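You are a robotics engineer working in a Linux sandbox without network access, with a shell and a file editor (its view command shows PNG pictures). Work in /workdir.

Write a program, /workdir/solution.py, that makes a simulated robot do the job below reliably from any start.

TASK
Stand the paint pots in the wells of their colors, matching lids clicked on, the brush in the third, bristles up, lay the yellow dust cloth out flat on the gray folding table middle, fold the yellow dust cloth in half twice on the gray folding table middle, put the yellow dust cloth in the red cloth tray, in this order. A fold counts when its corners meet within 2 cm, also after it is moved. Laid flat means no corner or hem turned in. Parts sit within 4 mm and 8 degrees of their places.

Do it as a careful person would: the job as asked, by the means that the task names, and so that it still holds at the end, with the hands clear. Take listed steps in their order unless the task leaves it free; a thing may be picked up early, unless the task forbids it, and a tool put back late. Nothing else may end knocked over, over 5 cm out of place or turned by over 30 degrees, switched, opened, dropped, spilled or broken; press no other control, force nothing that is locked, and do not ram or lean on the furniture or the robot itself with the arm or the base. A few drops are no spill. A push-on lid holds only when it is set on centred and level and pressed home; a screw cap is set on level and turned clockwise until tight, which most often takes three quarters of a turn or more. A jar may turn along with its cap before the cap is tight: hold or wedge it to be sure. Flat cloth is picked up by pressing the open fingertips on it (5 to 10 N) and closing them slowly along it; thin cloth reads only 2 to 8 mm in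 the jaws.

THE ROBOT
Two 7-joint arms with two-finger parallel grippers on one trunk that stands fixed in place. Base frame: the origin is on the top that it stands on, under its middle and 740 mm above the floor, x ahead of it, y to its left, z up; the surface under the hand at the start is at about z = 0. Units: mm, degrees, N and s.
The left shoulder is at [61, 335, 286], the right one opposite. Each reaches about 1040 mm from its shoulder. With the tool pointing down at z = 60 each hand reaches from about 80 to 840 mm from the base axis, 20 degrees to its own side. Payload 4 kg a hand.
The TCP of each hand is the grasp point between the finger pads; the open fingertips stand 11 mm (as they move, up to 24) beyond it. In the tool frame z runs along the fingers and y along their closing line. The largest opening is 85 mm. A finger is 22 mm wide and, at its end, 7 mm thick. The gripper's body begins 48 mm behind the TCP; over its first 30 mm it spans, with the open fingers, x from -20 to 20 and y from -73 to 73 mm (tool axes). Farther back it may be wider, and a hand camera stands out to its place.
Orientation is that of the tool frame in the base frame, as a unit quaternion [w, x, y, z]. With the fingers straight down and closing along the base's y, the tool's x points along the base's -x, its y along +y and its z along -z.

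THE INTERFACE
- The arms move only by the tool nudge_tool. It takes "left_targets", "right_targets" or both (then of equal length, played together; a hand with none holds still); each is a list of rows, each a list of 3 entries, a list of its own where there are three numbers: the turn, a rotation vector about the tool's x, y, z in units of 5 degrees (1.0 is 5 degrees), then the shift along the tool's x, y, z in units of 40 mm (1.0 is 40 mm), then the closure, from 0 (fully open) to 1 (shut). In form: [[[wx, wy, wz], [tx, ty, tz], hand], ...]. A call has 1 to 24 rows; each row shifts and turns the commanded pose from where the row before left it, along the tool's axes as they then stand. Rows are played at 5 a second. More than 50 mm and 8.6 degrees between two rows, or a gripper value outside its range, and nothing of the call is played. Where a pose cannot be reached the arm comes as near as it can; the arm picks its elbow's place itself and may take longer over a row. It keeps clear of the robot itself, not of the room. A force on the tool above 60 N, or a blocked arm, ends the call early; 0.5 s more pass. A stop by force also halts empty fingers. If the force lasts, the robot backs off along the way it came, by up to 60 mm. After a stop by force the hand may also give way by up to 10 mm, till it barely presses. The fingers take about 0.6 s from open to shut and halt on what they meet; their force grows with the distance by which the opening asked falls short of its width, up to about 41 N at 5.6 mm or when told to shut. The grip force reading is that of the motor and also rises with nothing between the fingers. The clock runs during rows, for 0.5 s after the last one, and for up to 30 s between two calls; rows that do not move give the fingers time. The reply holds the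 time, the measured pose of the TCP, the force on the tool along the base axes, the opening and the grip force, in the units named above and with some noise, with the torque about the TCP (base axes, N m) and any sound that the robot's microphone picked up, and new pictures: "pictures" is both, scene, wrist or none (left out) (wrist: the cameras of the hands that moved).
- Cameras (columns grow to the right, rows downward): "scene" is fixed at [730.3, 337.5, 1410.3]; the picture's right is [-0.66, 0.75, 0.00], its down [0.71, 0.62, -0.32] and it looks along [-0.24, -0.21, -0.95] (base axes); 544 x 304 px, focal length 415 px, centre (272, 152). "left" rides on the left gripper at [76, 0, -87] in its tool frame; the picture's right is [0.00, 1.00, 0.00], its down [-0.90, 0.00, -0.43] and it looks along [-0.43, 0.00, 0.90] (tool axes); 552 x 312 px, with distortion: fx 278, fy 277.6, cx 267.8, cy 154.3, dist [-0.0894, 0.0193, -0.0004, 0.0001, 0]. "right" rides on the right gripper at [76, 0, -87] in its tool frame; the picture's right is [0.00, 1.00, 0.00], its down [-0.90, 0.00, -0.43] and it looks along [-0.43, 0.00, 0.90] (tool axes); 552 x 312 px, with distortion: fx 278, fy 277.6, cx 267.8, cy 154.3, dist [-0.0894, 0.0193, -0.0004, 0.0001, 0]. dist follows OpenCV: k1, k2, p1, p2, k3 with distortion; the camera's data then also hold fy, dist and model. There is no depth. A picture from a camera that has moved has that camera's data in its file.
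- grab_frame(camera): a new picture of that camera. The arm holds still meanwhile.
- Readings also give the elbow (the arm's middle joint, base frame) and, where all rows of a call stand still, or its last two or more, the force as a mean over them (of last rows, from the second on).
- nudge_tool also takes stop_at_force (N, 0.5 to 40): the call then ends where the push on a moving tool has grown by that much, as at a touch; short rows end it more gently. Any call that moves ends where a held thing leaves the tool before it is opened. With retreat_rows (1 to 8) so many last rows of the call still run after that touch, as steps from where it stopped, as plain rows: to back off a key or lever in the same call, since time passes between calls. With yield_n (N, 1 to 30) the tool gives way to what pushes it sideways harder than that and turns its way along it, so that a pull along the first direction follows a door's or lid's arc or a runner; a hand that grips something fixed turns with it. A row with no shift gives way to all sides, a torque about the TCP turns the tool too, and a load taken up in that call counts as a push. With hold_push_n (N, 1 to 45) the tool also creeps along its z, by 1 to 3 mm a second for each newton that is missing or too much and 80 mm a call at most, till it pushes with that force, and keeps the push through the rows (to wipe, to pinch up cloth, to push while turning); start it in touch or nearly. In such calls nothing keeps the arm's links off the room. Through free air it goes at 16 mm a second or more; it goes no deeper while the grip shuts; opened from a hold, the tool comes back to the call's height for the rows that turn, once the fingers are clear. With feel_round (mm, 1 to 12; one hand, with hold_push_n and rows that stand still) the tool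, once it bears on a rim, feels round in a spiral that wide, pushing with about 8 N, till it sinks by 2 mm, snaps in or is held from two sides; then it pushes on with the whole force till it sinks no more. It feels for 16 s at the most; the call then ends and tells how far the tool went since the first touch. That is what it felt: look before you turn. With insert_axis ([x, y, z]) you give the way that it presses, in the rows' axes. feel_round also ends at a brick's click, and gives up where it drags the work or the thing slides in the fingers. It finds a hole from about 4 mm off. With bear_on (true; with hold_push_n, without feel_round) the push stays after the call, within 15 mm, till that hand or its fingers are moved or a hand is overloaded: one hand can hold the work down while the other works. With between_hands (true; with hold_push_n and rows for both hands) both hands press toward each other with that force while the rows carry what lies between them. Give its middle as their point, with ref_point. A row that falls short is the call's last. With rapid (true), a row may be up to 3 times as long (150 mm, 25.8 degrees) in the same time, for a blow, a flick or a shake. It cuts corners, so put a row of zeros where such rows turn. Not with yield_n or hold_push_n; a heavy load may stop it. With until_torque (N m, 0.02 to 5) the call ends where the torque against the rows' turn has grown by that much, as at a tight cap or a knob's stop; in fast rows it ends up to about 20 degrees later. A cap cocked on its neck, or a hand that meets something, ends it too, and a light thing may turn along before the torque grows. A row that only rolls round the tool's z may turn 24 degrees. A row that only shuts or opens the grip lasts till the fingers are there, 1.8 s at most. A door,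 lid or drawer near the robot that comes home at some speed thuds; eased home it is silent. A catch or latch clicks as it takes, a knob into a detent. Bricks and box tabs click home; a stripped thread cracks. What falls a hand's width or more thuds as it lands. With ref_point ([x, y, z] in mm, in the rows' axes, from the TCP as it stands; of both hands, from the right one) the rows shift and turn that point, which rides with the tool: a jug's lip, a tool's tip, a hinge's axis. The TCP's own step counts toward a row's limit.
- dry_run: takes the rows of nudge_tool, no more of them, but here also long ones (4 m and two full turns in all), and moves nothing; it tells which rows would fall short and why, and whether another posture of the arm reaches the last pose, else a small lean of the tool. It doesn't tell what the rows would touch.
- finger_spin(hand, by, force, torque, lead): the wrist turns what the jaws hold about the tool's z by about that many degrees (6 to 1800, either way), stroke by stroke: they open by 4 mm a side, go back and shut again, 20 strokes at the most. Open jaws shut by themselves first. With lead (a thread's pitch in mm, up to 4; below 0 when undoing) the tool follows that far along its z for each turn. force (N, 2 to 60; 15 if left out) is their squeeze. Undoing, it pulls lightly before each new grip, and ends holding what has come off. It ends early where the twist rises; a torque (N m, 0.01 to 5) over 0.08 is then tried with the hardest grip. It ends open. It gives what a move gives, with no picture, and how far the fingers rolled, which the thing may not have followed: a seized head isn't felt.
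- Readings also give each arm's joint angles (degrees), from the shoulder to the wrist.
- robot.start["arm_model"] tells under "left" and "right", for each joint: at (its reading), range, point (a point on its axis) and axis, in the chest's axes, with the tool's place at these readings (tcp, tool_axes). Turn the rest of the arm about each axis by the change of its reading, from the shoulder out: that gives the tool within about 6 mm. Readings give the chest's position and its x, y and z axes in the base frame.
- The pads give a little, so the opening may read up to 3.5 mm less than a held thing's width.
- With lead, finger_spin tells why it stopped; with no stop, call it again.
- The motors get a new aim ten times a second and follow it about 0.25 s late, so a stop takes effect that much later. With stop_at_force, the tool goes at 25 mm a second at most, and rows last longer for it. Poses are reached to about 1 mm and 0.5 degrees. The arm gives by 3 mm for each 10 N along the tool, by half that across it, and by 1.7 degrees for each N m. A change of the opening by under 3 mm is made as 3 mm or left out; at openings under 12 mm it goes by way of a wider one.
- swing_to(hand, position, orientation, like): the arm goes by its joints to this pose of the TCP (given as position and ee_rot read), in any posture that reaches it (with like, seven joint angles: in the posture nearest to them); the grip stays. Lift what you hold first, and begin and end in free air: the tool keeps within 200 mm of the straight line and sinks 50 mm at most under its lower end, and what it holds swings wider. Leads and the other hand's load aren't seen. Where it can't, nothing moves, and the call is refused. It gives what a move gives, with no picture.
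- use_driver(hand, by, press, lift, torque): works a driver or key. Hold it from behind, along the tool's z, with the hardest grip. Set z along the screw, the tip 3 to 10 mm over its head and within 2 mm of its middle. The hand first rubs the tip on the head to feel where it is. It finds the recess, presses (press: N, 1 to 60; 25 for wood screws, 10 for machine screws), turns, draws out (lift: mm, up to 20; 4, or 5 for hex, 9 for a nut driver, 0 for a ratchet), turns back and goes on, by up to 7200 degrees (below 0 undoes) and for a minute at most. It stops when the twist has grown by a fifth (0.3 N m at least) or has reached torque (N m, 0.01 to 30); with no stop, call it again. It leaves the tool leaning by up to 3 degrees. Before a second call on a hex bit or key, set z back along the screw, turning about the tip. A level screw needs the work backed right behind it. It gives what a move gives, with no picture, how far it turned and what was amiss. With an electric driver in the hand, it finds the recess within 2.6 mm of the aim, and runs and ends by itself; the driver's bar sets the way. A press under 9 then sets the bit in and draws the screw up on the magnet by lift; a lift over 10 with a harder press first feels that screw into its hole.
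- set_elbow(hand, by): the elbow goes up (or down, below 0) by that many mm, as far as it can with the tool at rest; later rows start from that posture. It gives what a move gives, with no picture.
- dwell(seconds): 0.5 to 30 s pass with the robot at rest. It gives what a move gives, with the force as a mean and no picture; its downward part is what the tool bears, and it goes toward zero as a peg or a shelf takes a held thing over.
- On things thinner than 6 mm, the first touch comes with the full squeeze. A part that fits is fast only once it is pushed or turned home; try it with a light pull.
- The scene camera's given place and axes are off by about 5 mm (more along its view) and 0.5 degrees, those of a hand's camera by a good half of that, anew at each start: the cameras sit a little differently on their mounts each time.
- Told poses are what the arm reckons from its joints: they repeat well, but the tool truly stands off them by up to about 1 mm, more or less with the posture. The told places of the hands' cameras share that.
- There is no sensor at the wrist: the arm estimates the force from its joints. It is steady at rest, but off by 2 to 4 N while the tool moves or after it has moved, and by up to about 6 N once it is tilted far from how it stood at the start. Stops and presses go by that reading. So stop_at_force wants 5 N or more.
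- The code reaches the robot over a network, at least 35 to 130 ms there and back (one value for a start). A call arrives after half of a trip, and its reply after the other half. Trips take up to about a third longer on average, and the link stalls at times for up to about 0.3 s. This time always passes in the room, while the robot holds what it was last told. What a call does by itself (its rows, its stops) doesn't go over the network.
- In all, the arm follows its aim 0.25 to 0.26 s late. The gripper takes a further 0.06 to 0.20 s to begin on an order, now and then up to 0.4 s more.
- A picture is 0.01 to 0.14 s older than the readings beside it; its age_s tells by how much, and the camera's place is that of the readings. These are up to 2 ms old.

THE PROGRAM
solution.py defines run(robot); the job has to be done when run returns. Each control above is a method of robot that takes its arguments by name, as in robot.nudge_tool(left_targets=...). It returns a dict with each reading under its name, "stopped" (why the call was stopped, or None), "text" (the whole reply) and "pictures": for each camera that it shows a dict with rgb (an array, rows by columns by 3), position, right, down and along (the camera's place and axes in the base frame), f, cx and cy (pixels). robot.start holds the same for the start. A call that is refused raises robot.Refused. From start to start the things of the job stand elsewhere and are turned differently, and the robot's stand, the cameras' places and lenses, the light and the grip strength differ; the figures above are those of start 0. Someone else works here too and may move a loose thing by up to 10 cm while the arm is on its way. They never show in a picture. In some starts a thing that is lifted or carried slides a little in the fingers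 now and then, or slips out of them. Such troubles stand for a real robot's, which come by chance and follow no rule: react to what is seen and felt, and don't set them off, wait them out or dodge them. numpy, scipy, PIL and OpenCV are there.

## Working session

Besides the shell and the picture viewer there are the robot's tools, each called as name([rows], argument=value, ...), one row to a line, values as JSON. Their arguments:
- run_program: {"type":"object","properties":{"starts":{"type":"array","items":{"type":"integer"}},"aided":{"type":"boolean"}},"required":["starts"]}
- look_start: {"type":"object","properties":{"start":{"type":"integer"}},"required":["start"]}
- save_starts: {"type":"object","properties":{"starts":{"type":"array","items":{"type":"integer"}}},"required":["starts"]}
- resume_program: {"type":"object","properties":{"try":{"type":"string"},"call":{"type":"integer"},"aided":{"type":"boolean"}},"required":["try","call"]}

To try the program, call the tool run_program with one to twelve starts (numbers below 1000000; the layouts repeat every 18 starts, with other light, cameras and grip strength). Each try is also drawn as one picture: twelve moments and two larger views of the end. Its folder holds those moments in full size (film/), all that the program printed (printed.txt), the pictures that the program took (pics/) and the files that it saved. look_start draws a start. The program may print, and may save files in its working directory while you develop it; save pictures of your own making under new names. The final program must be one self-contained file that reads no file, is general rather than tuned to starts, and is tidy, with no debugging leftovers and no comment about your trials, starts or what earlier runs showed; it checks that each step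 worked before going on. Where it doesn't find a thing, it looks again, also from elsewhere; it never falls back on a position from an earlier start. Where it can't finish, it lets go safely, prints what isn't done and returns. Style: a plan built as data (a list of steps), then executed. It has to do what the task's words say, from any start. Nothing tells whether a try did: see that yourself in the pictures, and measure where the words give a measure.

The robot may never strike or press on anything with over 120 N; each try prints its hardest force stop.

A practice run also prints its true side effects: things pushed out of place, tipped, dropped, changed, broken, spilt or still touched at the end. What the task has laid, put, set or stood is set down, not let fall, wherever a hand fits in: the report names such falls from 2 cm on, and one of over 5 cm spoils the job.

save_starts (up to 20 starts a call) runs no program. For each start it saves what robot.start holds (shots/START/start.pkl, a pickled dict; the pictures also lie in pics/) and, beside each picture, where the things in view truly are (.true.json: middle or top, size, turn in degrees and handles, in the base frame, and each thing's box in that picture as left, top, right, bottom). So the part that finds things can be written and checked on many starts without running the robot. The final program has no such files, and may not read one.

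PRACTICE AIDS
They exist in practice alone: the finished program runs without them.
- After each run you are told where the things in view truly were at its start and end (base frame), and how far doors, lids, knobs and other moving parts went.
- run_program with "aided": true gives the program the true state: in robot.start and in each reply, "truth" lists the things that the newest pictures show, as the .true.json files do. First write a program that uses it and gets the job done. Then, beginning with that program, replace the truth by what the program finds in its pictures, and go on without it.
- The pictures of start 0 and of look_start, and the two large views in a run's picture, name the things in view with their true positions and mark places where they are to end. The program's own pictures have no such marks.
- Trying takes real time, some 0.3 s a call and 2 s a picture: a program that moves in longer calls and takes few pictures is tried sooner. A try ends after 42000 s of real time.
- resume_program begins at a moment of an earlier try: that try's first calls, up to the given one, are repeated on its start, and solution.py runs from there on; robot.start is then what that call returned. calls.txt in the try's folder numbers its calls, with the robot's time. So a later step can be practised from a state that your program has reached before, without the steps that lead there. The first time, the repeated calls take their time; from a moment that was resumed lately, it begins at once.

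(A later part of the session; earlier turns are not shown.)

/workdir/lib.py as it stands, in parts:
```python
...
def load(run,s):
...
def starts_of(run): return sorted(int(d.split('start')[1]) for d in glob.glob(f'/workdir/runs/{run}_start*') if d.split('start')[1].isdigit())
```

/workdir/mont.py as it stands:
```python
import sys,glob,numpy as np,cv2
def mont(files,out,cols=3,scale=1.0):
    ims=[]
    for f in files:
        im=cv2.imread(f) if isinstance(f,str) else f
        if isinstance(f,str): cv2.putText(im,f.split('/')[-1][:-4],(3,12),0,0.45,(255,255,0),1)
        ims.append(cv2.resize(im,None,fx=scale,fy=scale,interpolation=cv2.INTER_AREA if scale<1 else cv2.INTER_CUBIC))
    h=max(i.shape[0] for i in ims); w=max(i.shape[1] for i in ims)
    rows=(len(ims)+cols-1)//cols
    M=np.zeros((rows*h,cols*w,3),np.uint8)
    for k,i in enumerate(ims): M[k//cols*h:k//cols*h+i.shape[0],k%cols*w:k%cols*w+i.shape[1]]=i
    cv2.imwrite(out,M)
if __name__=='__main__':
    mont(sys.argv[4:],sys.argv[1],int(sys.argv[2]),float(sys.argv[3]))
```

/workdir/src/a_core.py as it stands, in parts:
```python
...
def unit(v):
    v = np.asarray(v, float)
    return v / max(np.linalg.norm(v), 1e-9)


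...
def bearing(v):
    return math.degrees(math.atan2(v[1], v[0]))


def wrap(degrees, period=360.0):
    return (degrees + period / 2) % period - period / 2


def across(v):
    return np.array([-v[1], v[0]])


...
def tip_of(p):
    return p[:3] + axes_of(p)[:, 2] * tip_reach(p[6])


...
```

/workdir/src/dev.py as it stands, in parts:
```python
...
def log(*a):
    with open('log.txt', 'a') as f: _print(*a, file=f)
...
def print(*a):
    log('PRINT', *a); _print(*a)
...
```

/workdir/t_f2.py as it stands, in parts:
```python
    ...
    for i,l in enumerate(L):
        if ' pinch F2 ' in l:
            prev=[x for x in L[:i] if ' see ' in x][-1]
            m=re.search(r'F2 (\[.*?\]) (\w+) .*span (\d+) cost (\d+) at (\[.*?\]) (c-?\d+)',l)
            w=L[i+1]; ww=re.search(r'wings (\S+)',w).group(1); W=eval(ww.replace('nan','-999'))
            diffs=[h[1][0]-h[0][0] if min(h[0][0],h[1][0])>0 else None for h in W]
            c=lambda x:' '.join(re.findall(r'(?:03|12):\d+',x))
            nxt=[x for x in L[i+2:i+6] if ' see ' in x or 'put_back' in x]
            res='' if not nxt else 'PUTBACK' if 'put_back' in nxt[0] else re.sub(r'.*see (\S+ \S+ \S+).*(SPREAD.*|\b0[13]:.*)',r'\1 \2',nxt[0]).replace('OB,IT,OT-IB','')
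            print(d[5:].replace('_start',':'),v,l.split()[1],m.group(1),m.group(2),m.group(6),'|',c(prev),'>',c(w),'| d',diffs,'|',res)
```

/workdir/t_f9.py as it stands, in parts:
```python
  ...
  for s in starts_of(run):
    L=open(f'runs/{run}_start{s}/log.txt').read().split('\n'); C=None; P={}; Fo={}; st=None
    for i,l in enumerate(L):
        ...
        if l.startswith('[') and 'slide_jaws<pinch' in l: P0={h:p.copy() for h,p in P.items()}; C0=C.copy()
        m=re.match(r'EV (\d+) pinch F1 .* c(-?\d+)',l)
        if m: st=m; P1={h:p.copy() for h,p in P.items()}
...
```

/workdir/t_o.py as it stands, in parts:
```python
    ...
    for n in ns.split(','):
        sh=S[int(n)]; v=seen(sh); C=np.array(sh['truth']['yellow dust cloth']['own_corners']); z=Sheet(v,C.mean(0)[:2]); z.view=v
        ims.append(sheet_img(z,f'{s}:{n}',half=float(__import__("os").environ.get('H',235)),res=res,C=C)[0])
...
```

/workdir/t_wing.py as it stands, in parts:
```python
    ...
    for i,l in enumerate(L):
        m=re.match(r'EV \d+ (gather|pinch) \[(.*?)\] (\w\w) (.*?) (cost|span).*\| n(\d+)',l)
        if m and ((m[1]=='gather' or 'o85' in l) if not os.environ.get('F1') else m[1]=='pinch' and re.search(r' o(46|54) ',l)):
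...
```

View /workdir/v/a.png

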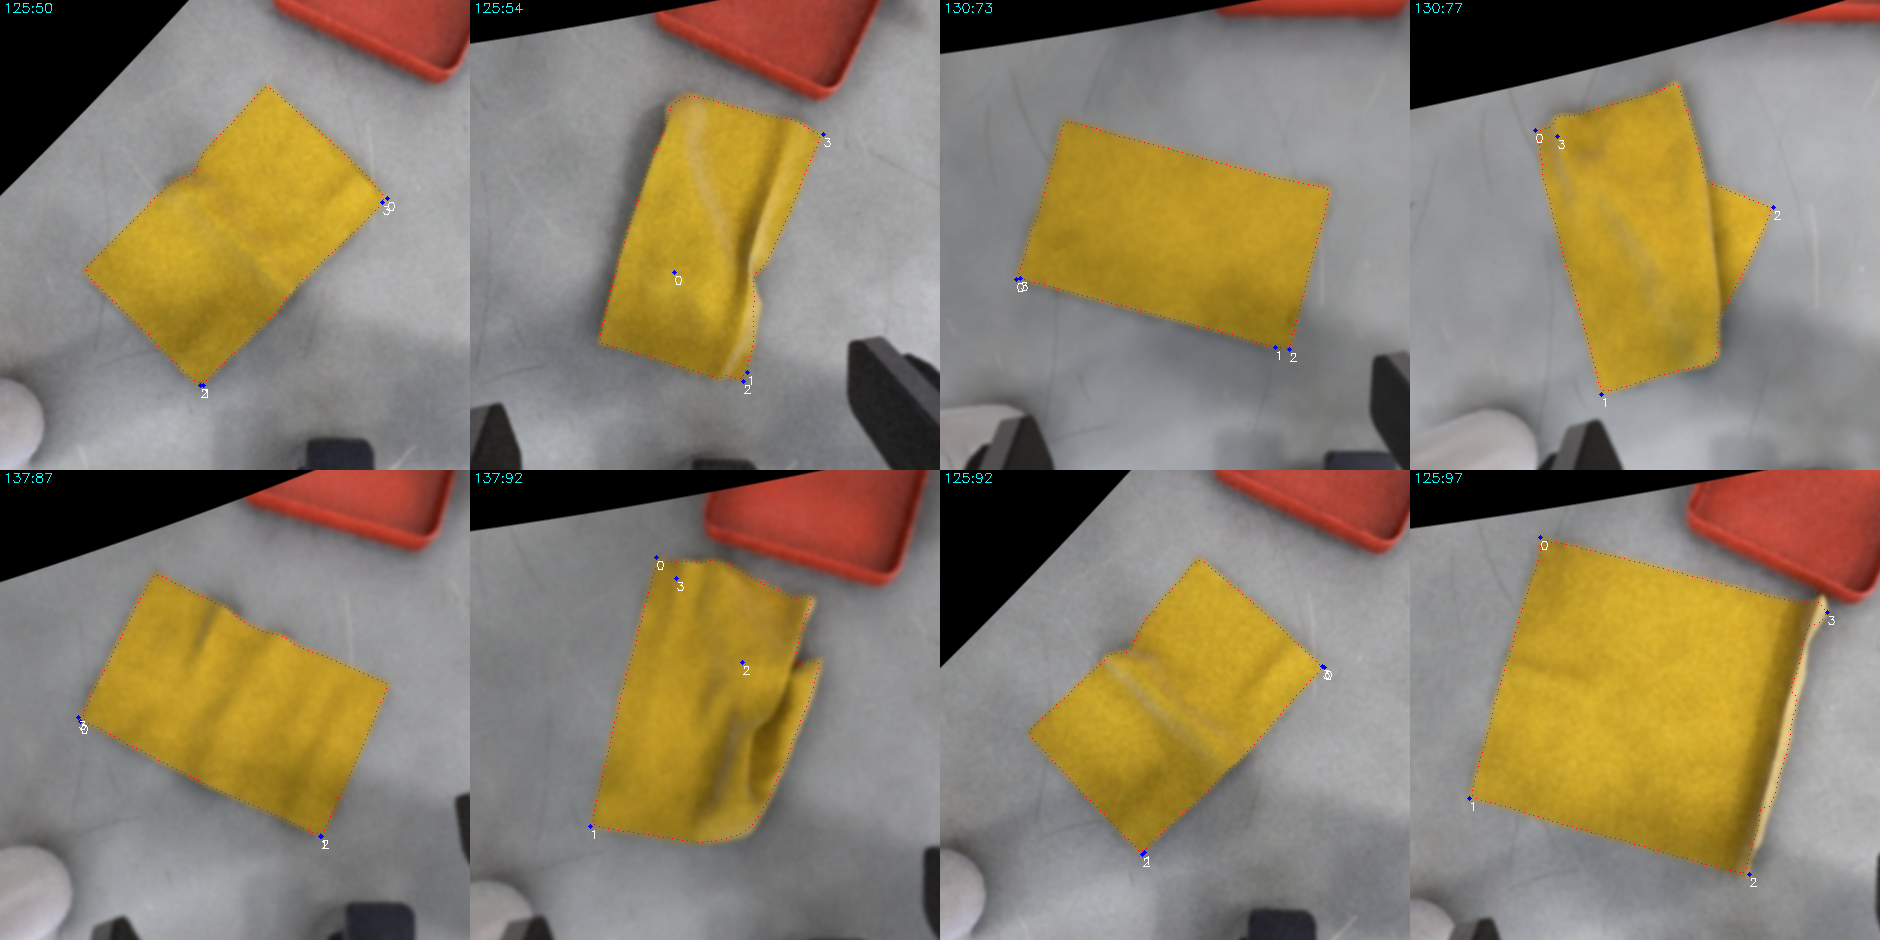

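```bash
cd /workdir && cat > t_f2b.py <<'EOF'
import sys,re,glob
from lib import *
out=[]
for run in sys.argv[1:]:
  for s in starts_of(run):
    L=[l.strip() for l in open(f'runs/{run}_start{s}/log.txt') if l.startswith(('EV','PRINT','VARY'))]; S=None; lastF1=None; first=True
    for i,l in enumerate(L):
        if ' pinch F1' in l: first=True
        if ' pinch F2 ' in l:
            S=S or load(run,s); prev=[x for x in L[:i] if ' see ' in x][-1]
            n0=int(re.search(r'\| n(\d+)',prev)[1]); n1=int(re.search(r'\| n(\d+)',L[i+1])[1])
            m=re.search(r'F2 (\[.*?\]) (\w+) .* c(-?\d+)',l); hands=[{'r':'right','l':'left'}[c] for c in m[2]]
            C0,C1=(np.array(S[n]['truth']['yellow dust cloth']['own_corners']) for n in (n0,n1))
            P=[tip_of(S[n1]['poses'][h]) for h in hands]
            top=[0,1] if C0[[0,1],2].mean()>C0[[2,3],2].mean() else [3,2]; low=[3,2] if top==[0,1] else [0,1]
            W=eval(re.search(r'wings (\S+)',L[i+1])[1].replace('nan','-999'))
            line=unit((P[1]-P[0])[:2]); c=float(m[3]); u=across(line)
            # lead: the side that needs the least turn to the course
            if abs(wrap(bearing(u)-c))>90: u=-u
            def wing(C,pair):
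                t=np.sort((C[pair,:2]-P[0][:2])@u); return t[1],-t[0]
            r=[]
            for pair in (top,low):
                a,b=wing(C0,pair); a1,b1=wing(C1,pair); r.append((a-b,a+b,a1,b1))
            nxt=[x for x in L[i+2:i+6] if ' see ' in x or 'put_back' in x]
            res='' if not nxt else 'PB' if 'put_back' in nxt[0] else re.sub(r'.*SPREAD (\d+) T\S+ \S+',r'\1',nxt[0]).replace('OB,IT,OT-IB','')[:44]
            q=S[n1]['poses'][hands[0]]; depth=[np.mean((P[0][:2]-C0[p,:2])@line) for p in (top,low)]
            if first: print(f"{run[1:]}:{s:3d} {m[1]:9s} {m[2]} side{int(np.sign(across(line)@u)):+d} e top{r[0][0]/2:+5.1f} low{r[1][0]/2:+5.1f} dep {depth[0]:.0f},{depth[1]:.0f} | top {r[0][2]:.0f},{r[0][3]:.0f} low {r[1][2]:.0f},{r[1][3]:.0f} | seen {W[0][0][0]},{W[0][1][0]} | {res}")
            first=False
EOF
python3 t_f2b.py 026 027 028 030
```

```text
26: 55 [3.7 5.9] rl side-1 e top -4.9 low -1.5 dep 18,19 | top 98,95 low 110,99 | seen 97,108 | 27  [[26,-8],[15,-16],[16,-16]]
26: 56 [3.7 3.2] rl side-1 e top +0.2 low +1.1 dep 20,11 | top 101,80 low 106,93 | seen 97,103 | 36  [[26,-24],[12,-23],[17,-30]]
26: 71 [5.3 3.1] rl side+1 e top -1.9 low -1.3 dep 20,18 | top 71,101 low 87,99 | seen 96,100 | PB
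26: 73 [4.1 4.1] lr side-1 e top -1.8 low +3.1 dep 19,15 | top 100,100 low 109,95 | seen 102,108 | 38  [[35,-16],[12,-11],[13,-18]]
26: 75 [4.9 3.5] rl side+1 e top +0.5 low -4.4 dep 17,15 | top 86,101 low 88,109 | seen 94,103 | 23  [[7,-5],[-15,-10],[-4,-6]]
26: 76 [3.8 4.5] rl side-1 e top +1.4 low +0.6 dep -18,18 | top 96,102 low 102,103 | seen 95,101 | 25  [[6,-4],[-12,13],[-3,-7]]
26: 80 [4.4 5.1] lr side-1 e top -0.9 low +1.5 dep 20,20 | top 98,98 low 98,97 | seen 101,100 | 16  [[11,-2],[-5,-1],[-3,-1]]
26: 88 [3.6 4.8] rl side-1 e top -2.1 low +9.4 dep 16,6 | top 99,95 low 110,81 | seen 95,103 | 35  [[26,-23],[21,-9],[9,-27]]
27: 85 [4.8 6.7] lr side-1 e top -0.9 low +0.5 dep 16,16 | top 96,95 low 99,97 | seen 97,97 | 20  [[16,2],[-2,-1],[-3,-4]]
27: 86 [4.  5.2] rl side-1 e top +1.5 low +3.0 dep 17,17 | top 102,76 low 111,97 | seen 93,106 | PB
27: 87 [5.3 3.6] rl side-1 e top -1.9 low -0.8 dep 15,14 | top 98,98 low 96,99 | seen 92,90 | 15  [[8,7],[-5,1],[-2,-2]]
27: 89 [4.4 4.4] rl side+1 e top -0.3 low -1.2 dep 15,15 | top 95,94 low 99,98 | seen 98,92 | 16  [[10,-3],[-6,2],[2,2]]
27: 92 [4.4 3.7] rl side-1 e top +5.8 low -1.6 dep 9,18 | top 97,80 low 97,98 | seen 103,101 | 21  [[10,9],[-11,4],[9,-5]]
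27: 92 [3.7 4.8] rl side-1 e top -4.5 low -1.3 dep 17,16 | top 98,101 low 104,100 | seen 106,107 | PB
27: 95 [4.  4.8] rl side+1 e top +0.6 low +1.2 dep 19,15 | top 94,100 low 96,105 | seen 96,107 | PB
27: 95 [4.  3.6] lr side-1 e top -0.4 low +3.9 dep 17,15 | top 98,82 low 111,94 | seen 94,108 | PB
28: 97 [4.7 5.3] rl side+1 e top +9.3 low +7.9 dep 20,15 | top 95,84 low 97,86 | seen 104,91 | 10  [[8,-6],[2,-2],[6,-5]]
28: 97 [4.3 4.7] rl side+1 e top +5.5 low +7.9 dep 16,14 | top 91,99 low 98,101 | seen 102,100 | 18  [[13,-3],[-5,-1],[-3,1]]
28: 98 [4.3 3.7] rl side+1 e top +6.5 low +6.3 dep 39,37 | top 91,99 low 96,100 | seen 97,100 | 16  [[13,-5],[-2,-8],[-2,-5]]
28: 98 [4.3 4. ] rl side+1 e top +7.3 low+10.8 dep 37,36 | top 97,99 low 100,96 | seen 100,101 | 13  [[11,-6],[-1,-6],[-2,-5]]
28: 99 [4.9 3.4] rl side+1 e top+11.5 low +8.0 dep 15,17 | top 98,80 low 97,84 | seen 99,-999 | 11  [[8,-4],[-1,-9],[8,-7]]
28: 99 [5.7 3.4] rl side+1 e top+13.3 low +7.8 dep 20,17 | top 100,79 low 97,93 | seen 101,96 | 24  [[9,-5],[-2,3],[15,-2]]
28:100 [3.9 3.6] rl side+1 e top+10.6 low+10.1 dep 37,37 | top 98,98 low 100,98 | seen 100,98 | PB
28:100 [3.9 3.9] rl side+1 e top+14.2 low +6.7 dep 34,35 | top 101,77 low 99,95 | seen 99,96 | PB
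28:101 [4.8 3.7] rl side+1 e top +9.2 low +5.1 dep 15,15 | top 99,93 low 98,96 | seen 103,102 | 13  [[6,-5],[-5,-4],[-4,-1]]
28:101 [4.8 6. ] rl side-1 e top +0.7 low +0.9 dep 13,6 | top 89,96 low 98,98 | seen 102,104 | 17  [[13,-8],[-2,-5],[3,-6]]
28:103 [3.9 6.4] rl side+1 e top +7.2 low +5.7 dep 38,37 | top 94,96 low 96,97 | seen 97,95 | PB
28:103 [4.4 3.2] rl side+1 e top +9.4 low +6.2 dep 38,36 | top 95,94 low 95,98 | seen 99,95 | 17  [[8,-1],[-7,8],[-2,7]]
28:104 [3.6 2.8] rl side+1 e top+11.3 low +6.2 dep 18,18 | top 95,97 low 94,105 | seen 101,97 | PB
28:104 [4.8 3.6] rl side+1 e top +9.9 low +6.1 dep 17,16 | top 98,77 low 96,98 | seen 99,91 | 35  [[10,-4],[-17,7],[16,-5]]
28:106 [4.4 4. ] rl side+1 e top +8.9 low +5.1 dep 15,15 | top 96,97 low 97,110 | seen 94,102 | PB
28:107 [4.3 4.3] rl side+1 e top+11.2 low +7.9 dep 35,34 | top 98,81 low 97,84 | seen 99,-999 | 11  [[7,-3],[-1,0],[4,-1]]
28:108 [4.  2.9] lr side+1 e top +5.8 low +3.3 dep 15,10 | top 97,71 low 97,93 | seen 98,95 | PB
28:109 [3.2 3.5] rl side+1 e top+10.6 low +8.5 dep 37,37 | top 96,96 low 97,114 | seen 103,113 | PB
28:109 [4.5 3.5] rl side+1 e top +6.0 low +7.4 dep 39,37 | top 93,98 low 96,93 | seen 103,102 | 17  [[8,-4],[-4,-5],[-4,3]]
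28:109 [4.8 3.5] rl side+1 e top +7.1 low+11.4 dep 38,37 | top 92,100 low 99,98 | seen 101,105 | 20  [[13,-2],[-3,3],[-6,4]]
30:123 [4.3 6.5] rl side+1 e top +5.9 low+11.1 dep 14,13 | top 96,100 low 100,97 | seen 93,103 | PB
30:124 [4.1 3.5] rl side+1 e top +8.2 low +8.3 dep 17,16 | top 98,96 low 100,98 | seen 96,92 | 15  [[11,-3],[-4,-1],[-1,-1]]
30:125 [5.3 3.6] rl side+1 e top +7.5 low +4.7 dep 16,16 | top 100,90 low 97,99 | seen 97,96 | PB
30:125 [4.8 3.9] rl side+1 e top +8.8 low +4.6 dep 17,17 | top 102,99 low 99,101 | seen 98,95 | PB
30:128 [4.1 4.3] lr side-1 e top +4.9 low +5.9 dep 11,11 | top 98,96 low 108,96 | seen 105,96 | PB
30:130 [4.9 3.6] rl side+1 e top +8.8 low+10.1 dep 19,17 | top 96,100 low 100,101 | seen 96,103 | 
30:131 [6.7 3.8] rl side+1 e top +2.8 low +2.2 dep 15,14 | top 100,85 low 103,88 | seen 96,91 | 33  [[27,-19],[18,-21],[23,-17]]
30:135 [6.1 4.5] rl side+1 e top +9.1 low +9.7 dep 17,17 | top 94,85 low 96,86 | seen 93,-999 | PB
30:136 [4.4 6. ] rl side+1 e top +8.8 low+10.3 dep 16,16 | top 100,91 low 108,97 | seen 103,94 | 31  [[27,-16],[11,-11],[16,-1]]
30:136 [6.4 2.8] rl side+1 e top +7.8 low +6.3 dep 19,17 | top 96,101 low 95,101 | seen 100,99 | PB
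30:137 [4.7 3.6] rl side+1 e top +8.9 low +5.4 dep 19,15 | top 100,100 low 98,99 | seen 100,100 | 24  [[9,-5],[-4,13],[-6,12]]
30:137 [4.7 2.9] rl side+1 e top+10.1 low +9.7 dep 20,16 | top 94,98 low 98,100 | seen 99,100 | PB
30:139 [4.  3.2] rl side+1 e top +9.0 low +9.5 dep 15,15 | top 99,95 low 111,98 | seen 107,94 | 35  [[33,-11],[21,-1],[25,2]]
```

```bash
cd /workdir && grep -B22 "^EV 381 pinch" runs/030_start139/log.txt | cut -c1-170; grep -B22 "^EV 327 pinch" runs/028_start101/log.txt | cut -c1-170
```

```text
EV 357 see [273,166,276,164] w2.0 c3.2 | n45 open 0.52 top 9 z [2,3,1,1] 03:5 12:5
[363.0] go<draw_near<travel rows 5 real 13  
     l 390.3 27.6 144.4 -15.6 -3.6 1.4 85.2 | err -0.9 -0.0 0.7 0.1 | F 0.1 -0.8 -0.9 | T 0.08 -0.14 0.06 | q 46 31 7 96 -6 56 -21
[367.8] go<travel<press rows 20 real 12  
     l 390.0 27.6 144.5 -15.6 -3.6 1.3 85.2 | err -1.2 -0.0 0.8 0.1 | F -0.7 0.8 0.4 | T 0.13 0.08 -0.16 | q 46 31 6 97 -6 56 -21
     r 263.2 65.7 142.6 164.2 3.7 -1.1 83.2 | err 0.6 1.9 -1.1 -0.0 | F -0.7 -1.5 -1.7 | T -0.42 -0.04 0.02 | q 48 31 -25 101 21 52 81
[368.9] ELBOW  left [ 46.  31.   6.  97.  -6.  56. -21.] -> [ 46.  31.   6.  96.  -6.  56. -21.] right [ 48.  31. -25. 101.  21.  52.  81.] -> [ 54.  30. -16. 101.  15.  
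[370.3] play_out<_outed<press rows 3 real 3  
     r 263.0 62.1 27.3 164.2 3.7 -1.2 83.2 | err 0.4 -1.7 -0.4 -0.0 | F -2.4 -0.8 -1.2 | T -0.33 -0.23 0.13 | q 58 42 -10 108 19 32 82
     l 390.4 28.0 28.4 -15.6 -3.9 1.2 85.2 | err -0.8 0.4 0.7 0.1 | F 0.3 0.4 0.2 | T -0.01 -0.03 -0.18 | q 44 43 4 102 -7 39 -19
[371.2] play_out<_outed<press rows 2 real 5  
     r 262.1 64.3 15.7 164.2 4.1 -1.1 83.2 | err -0.5 0.5 1.0 -0.0 | F -1.9 -2.0 -1.2 | T -0.40 -0.13 0.04 | q 60 43 -9 108 20 31 81
     l 390.9 27.2 14.6 -15.6 -3.9 1.2 85.2 | err -0.3 -0.4 -0.1 0.1 | F 0.8 0.4 -0.3 | T 0.07 -0.05 -0.14 | q 44 44 4 102 -8 37 -19
[372.6] bear_down<press<pinch rows 4 real 13 {'hold_push_n': 14} 
     r 262.2 64.6 14.1 164.2 4.1 -1.1 85.2 | err 1.0 3.9 -0.6 -0.0 | F -2.7 -0.5 12.8 | T -0.21 -0.11 0.06 | q 60 43 -9 108 20 30 80
     l 390.8 27.0 12.2 -15.6 -3.4 1.1 85.5 | err 2.1 -3.0 -2.5 0.1 | F 0.7 -0.2 14.3 | T 0.06 0.08 -0.16 | q 44 45 4 103 -8 36 -19
[379.8] slide_jaws<pinch<g rows 5 real 87 {'hold_push_n': 14} 
     r 263.6 65.0 27.3 164.4 4.0 -0.9 4.0 | err 1.1 0.5 8.9 0.1 | F -0.8 0.3 14.7 | T -0.10 -0.16 -0.06 | q 59 42 -10 107 20 32 81
     l 390.8 27.5 25.9 -15.6 -3.8 1.1 4.8 | err 0.3 0.4 9.8 -0.0 | F -0.2 0.7 14.2 | T -0.05 -0.02 0.02 | q 44 43 4 102 -7 39 -19
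[381.4] play_out<_outed<rise_to rows 3 real 19  
     r 261.0 61.8 46.6 164.4 3.9 -1.6 4.0 | err -2.9 -3.1 -3.3 0.0 | F -0.2 -2.0 -2.2 | T -0.41 0.14 0.02 | q 58 39 -11 107 19 36 82
     l 389.1 29.4 46.6 -15.8 -4.2 1.4 3.2 | err -1.4 1.8 -3.3 -0.1 | F 0.4 0.3 -1.1 | T -0.03 -0.21 0.13 | q 44 41 5 102 -7 42 -19
EV 381 pinch F2 [4.  3.2] rl o85  span 133 cost 3 at [250  50] c60 
EV 305 see [278,167,274,165] w1.2 c5.6 | n44 open 0.52 top 8 z [2,8,1,1] 03:4 12:8
[311.0] go<draw_near<travel rows 6 real 12  
     l 328.7 102.5 145.3 -14.3 -3.7 1.0 85.1 | err -0.9 -0.3 1.6 0.3 | F -0.6 0.9 2.6 | T -0.23 0.11 -0.00 | q 34 21 -6 114 1 48 -26
[316.6] go<travel<press rows 21 real 13  
     l 330.1 103.1 143.3 -14.4 -3.8 1.1 85.1 | err 0.5 0.3 -0.4 0.2 | F 1.3 -1.0 3.1 | T 0.17 -0.24 -0.01 | q 34 22 -6 114 1 48 -26
     r 199.6 136.6 143.3 165.7 3.8 -1.2 85.1 | err 0.2 -0.0 -0.4 0.3 | F 0.5 0.9 0.6 | T 0.10 0.17 0.08 | q 55 39 -34 91 29 60 67
[318.2] ELBOW  left [ 34.  22.  -6. 114.   1.  48. -26.] -> [ 34.  22.  -6. 114.   1.  48. -26.] right [ 55.  39. -34.  91.  29.  60.  67.] -> [ 69.  34. -10.  92.  12.  
[319.5] play_out<_outed<press rows 3 real 3  
     r 199.7 135.4 27.1 165.6 3.8 -1.3 85.1 | err 0.3 -1.2 -0.6 0.2 | F 2.4 0.9 0.3 | T 0.23 0.63 0.01 | q 71 45 -7 98 15 39 78
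     l 329.1 103.3 26.9 -14.4 -3.8 1.1 85.1 | err -0.5 0.5 -0.8 0.2 | F 1.7 0.5 1.8 | T -0.24 -0.30 0.11 | q 35 36 -5 121 3 27 -27
[321.2] play_out<_outed<press rows 2 real 12  
     r 199.1 137.1 14.9 165.6 4.1 -0.7 85.1 | err -0.3 0.5 0.2 0.2 | F 0.4 1.8 2.9 | T 0.18 0.08 -0.19 | q 72 46 -7 98 15 36 77
     l 330.2 102.8 14.2 -14.8 -4.1 1.3 85.1 | err 0.6 -0.0 -0.5 -0.3 | F 1.9 -0.9 3.4 | T 0.03 -0.30 0.09 | q 35 38 -5 120 3 25 -27
[322.6] bear_down<press<pinch rows 4 real 13 {'hold_push_n': 14} 
     r 199.2 136.8 13.4 165.2 3.8 -1.0 85.6 | err 0.8 3.9 -1.3 -0.3 | F -0.4 1.8 13.8 | T 0.19 -0.04 -0.10 | q 71 46 -7 98 15 36 77
     l 330.2 103.1 12.7 -14.8 -3.8 1.0 85.6 | err 2.5 -1.3 -2.0 -0.3 | F 2.6 -2.4 13.6 | T 0.02 -0.14 -0.00 | q 35 39 -5 121 3 24 -27
[325.9] slide_jaws<pinch<g rows 5 real 42 {'hold_push_n': 14} 
     r 198.9 138.4 26.7 165.2 3.9 -0.7 4.8 | err -0.6 1.7 9.2 0.0 | F 1.4 3.6 14.4 | T 0.25 0.41 0.01 | q 71 45 -7 98 15 38 77
     l 330.9 104.8 26.4 -14.4 -3.9 1.1 3.7 | err 1.0 1.6 9.6 0.5 | F 4.1 1.7 13.8 | T -0.05 -0.30 -0.13 | q 35 37 -5 121 3 27 -27
[327.1] play_out<_outed<rise_to rows 3 real 15  
     r 198.0 134.4 46.5 165.2 3.9 -1.4 4.8 | err -1.2 -3.9 -3.4 0.0 | F 1.2 2.0 -1.2 | T 0.20 0.35 0.18 | q 71 43 -8 97 15 42 77
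     l 329.2 104.5 50.0 -14.4 -4.4 1.0 3.7 | err -1.4 -0.4 0.1 -0.0 | F 0.5 1.7 1.9 | T -0.28 -0.01 -0.05 | q 34 33 -6 120 2 31 -26
EV 327 pinch F2 [4.8 3.7] rl o85  span 134 cost 3 at [270 122] c45 
```

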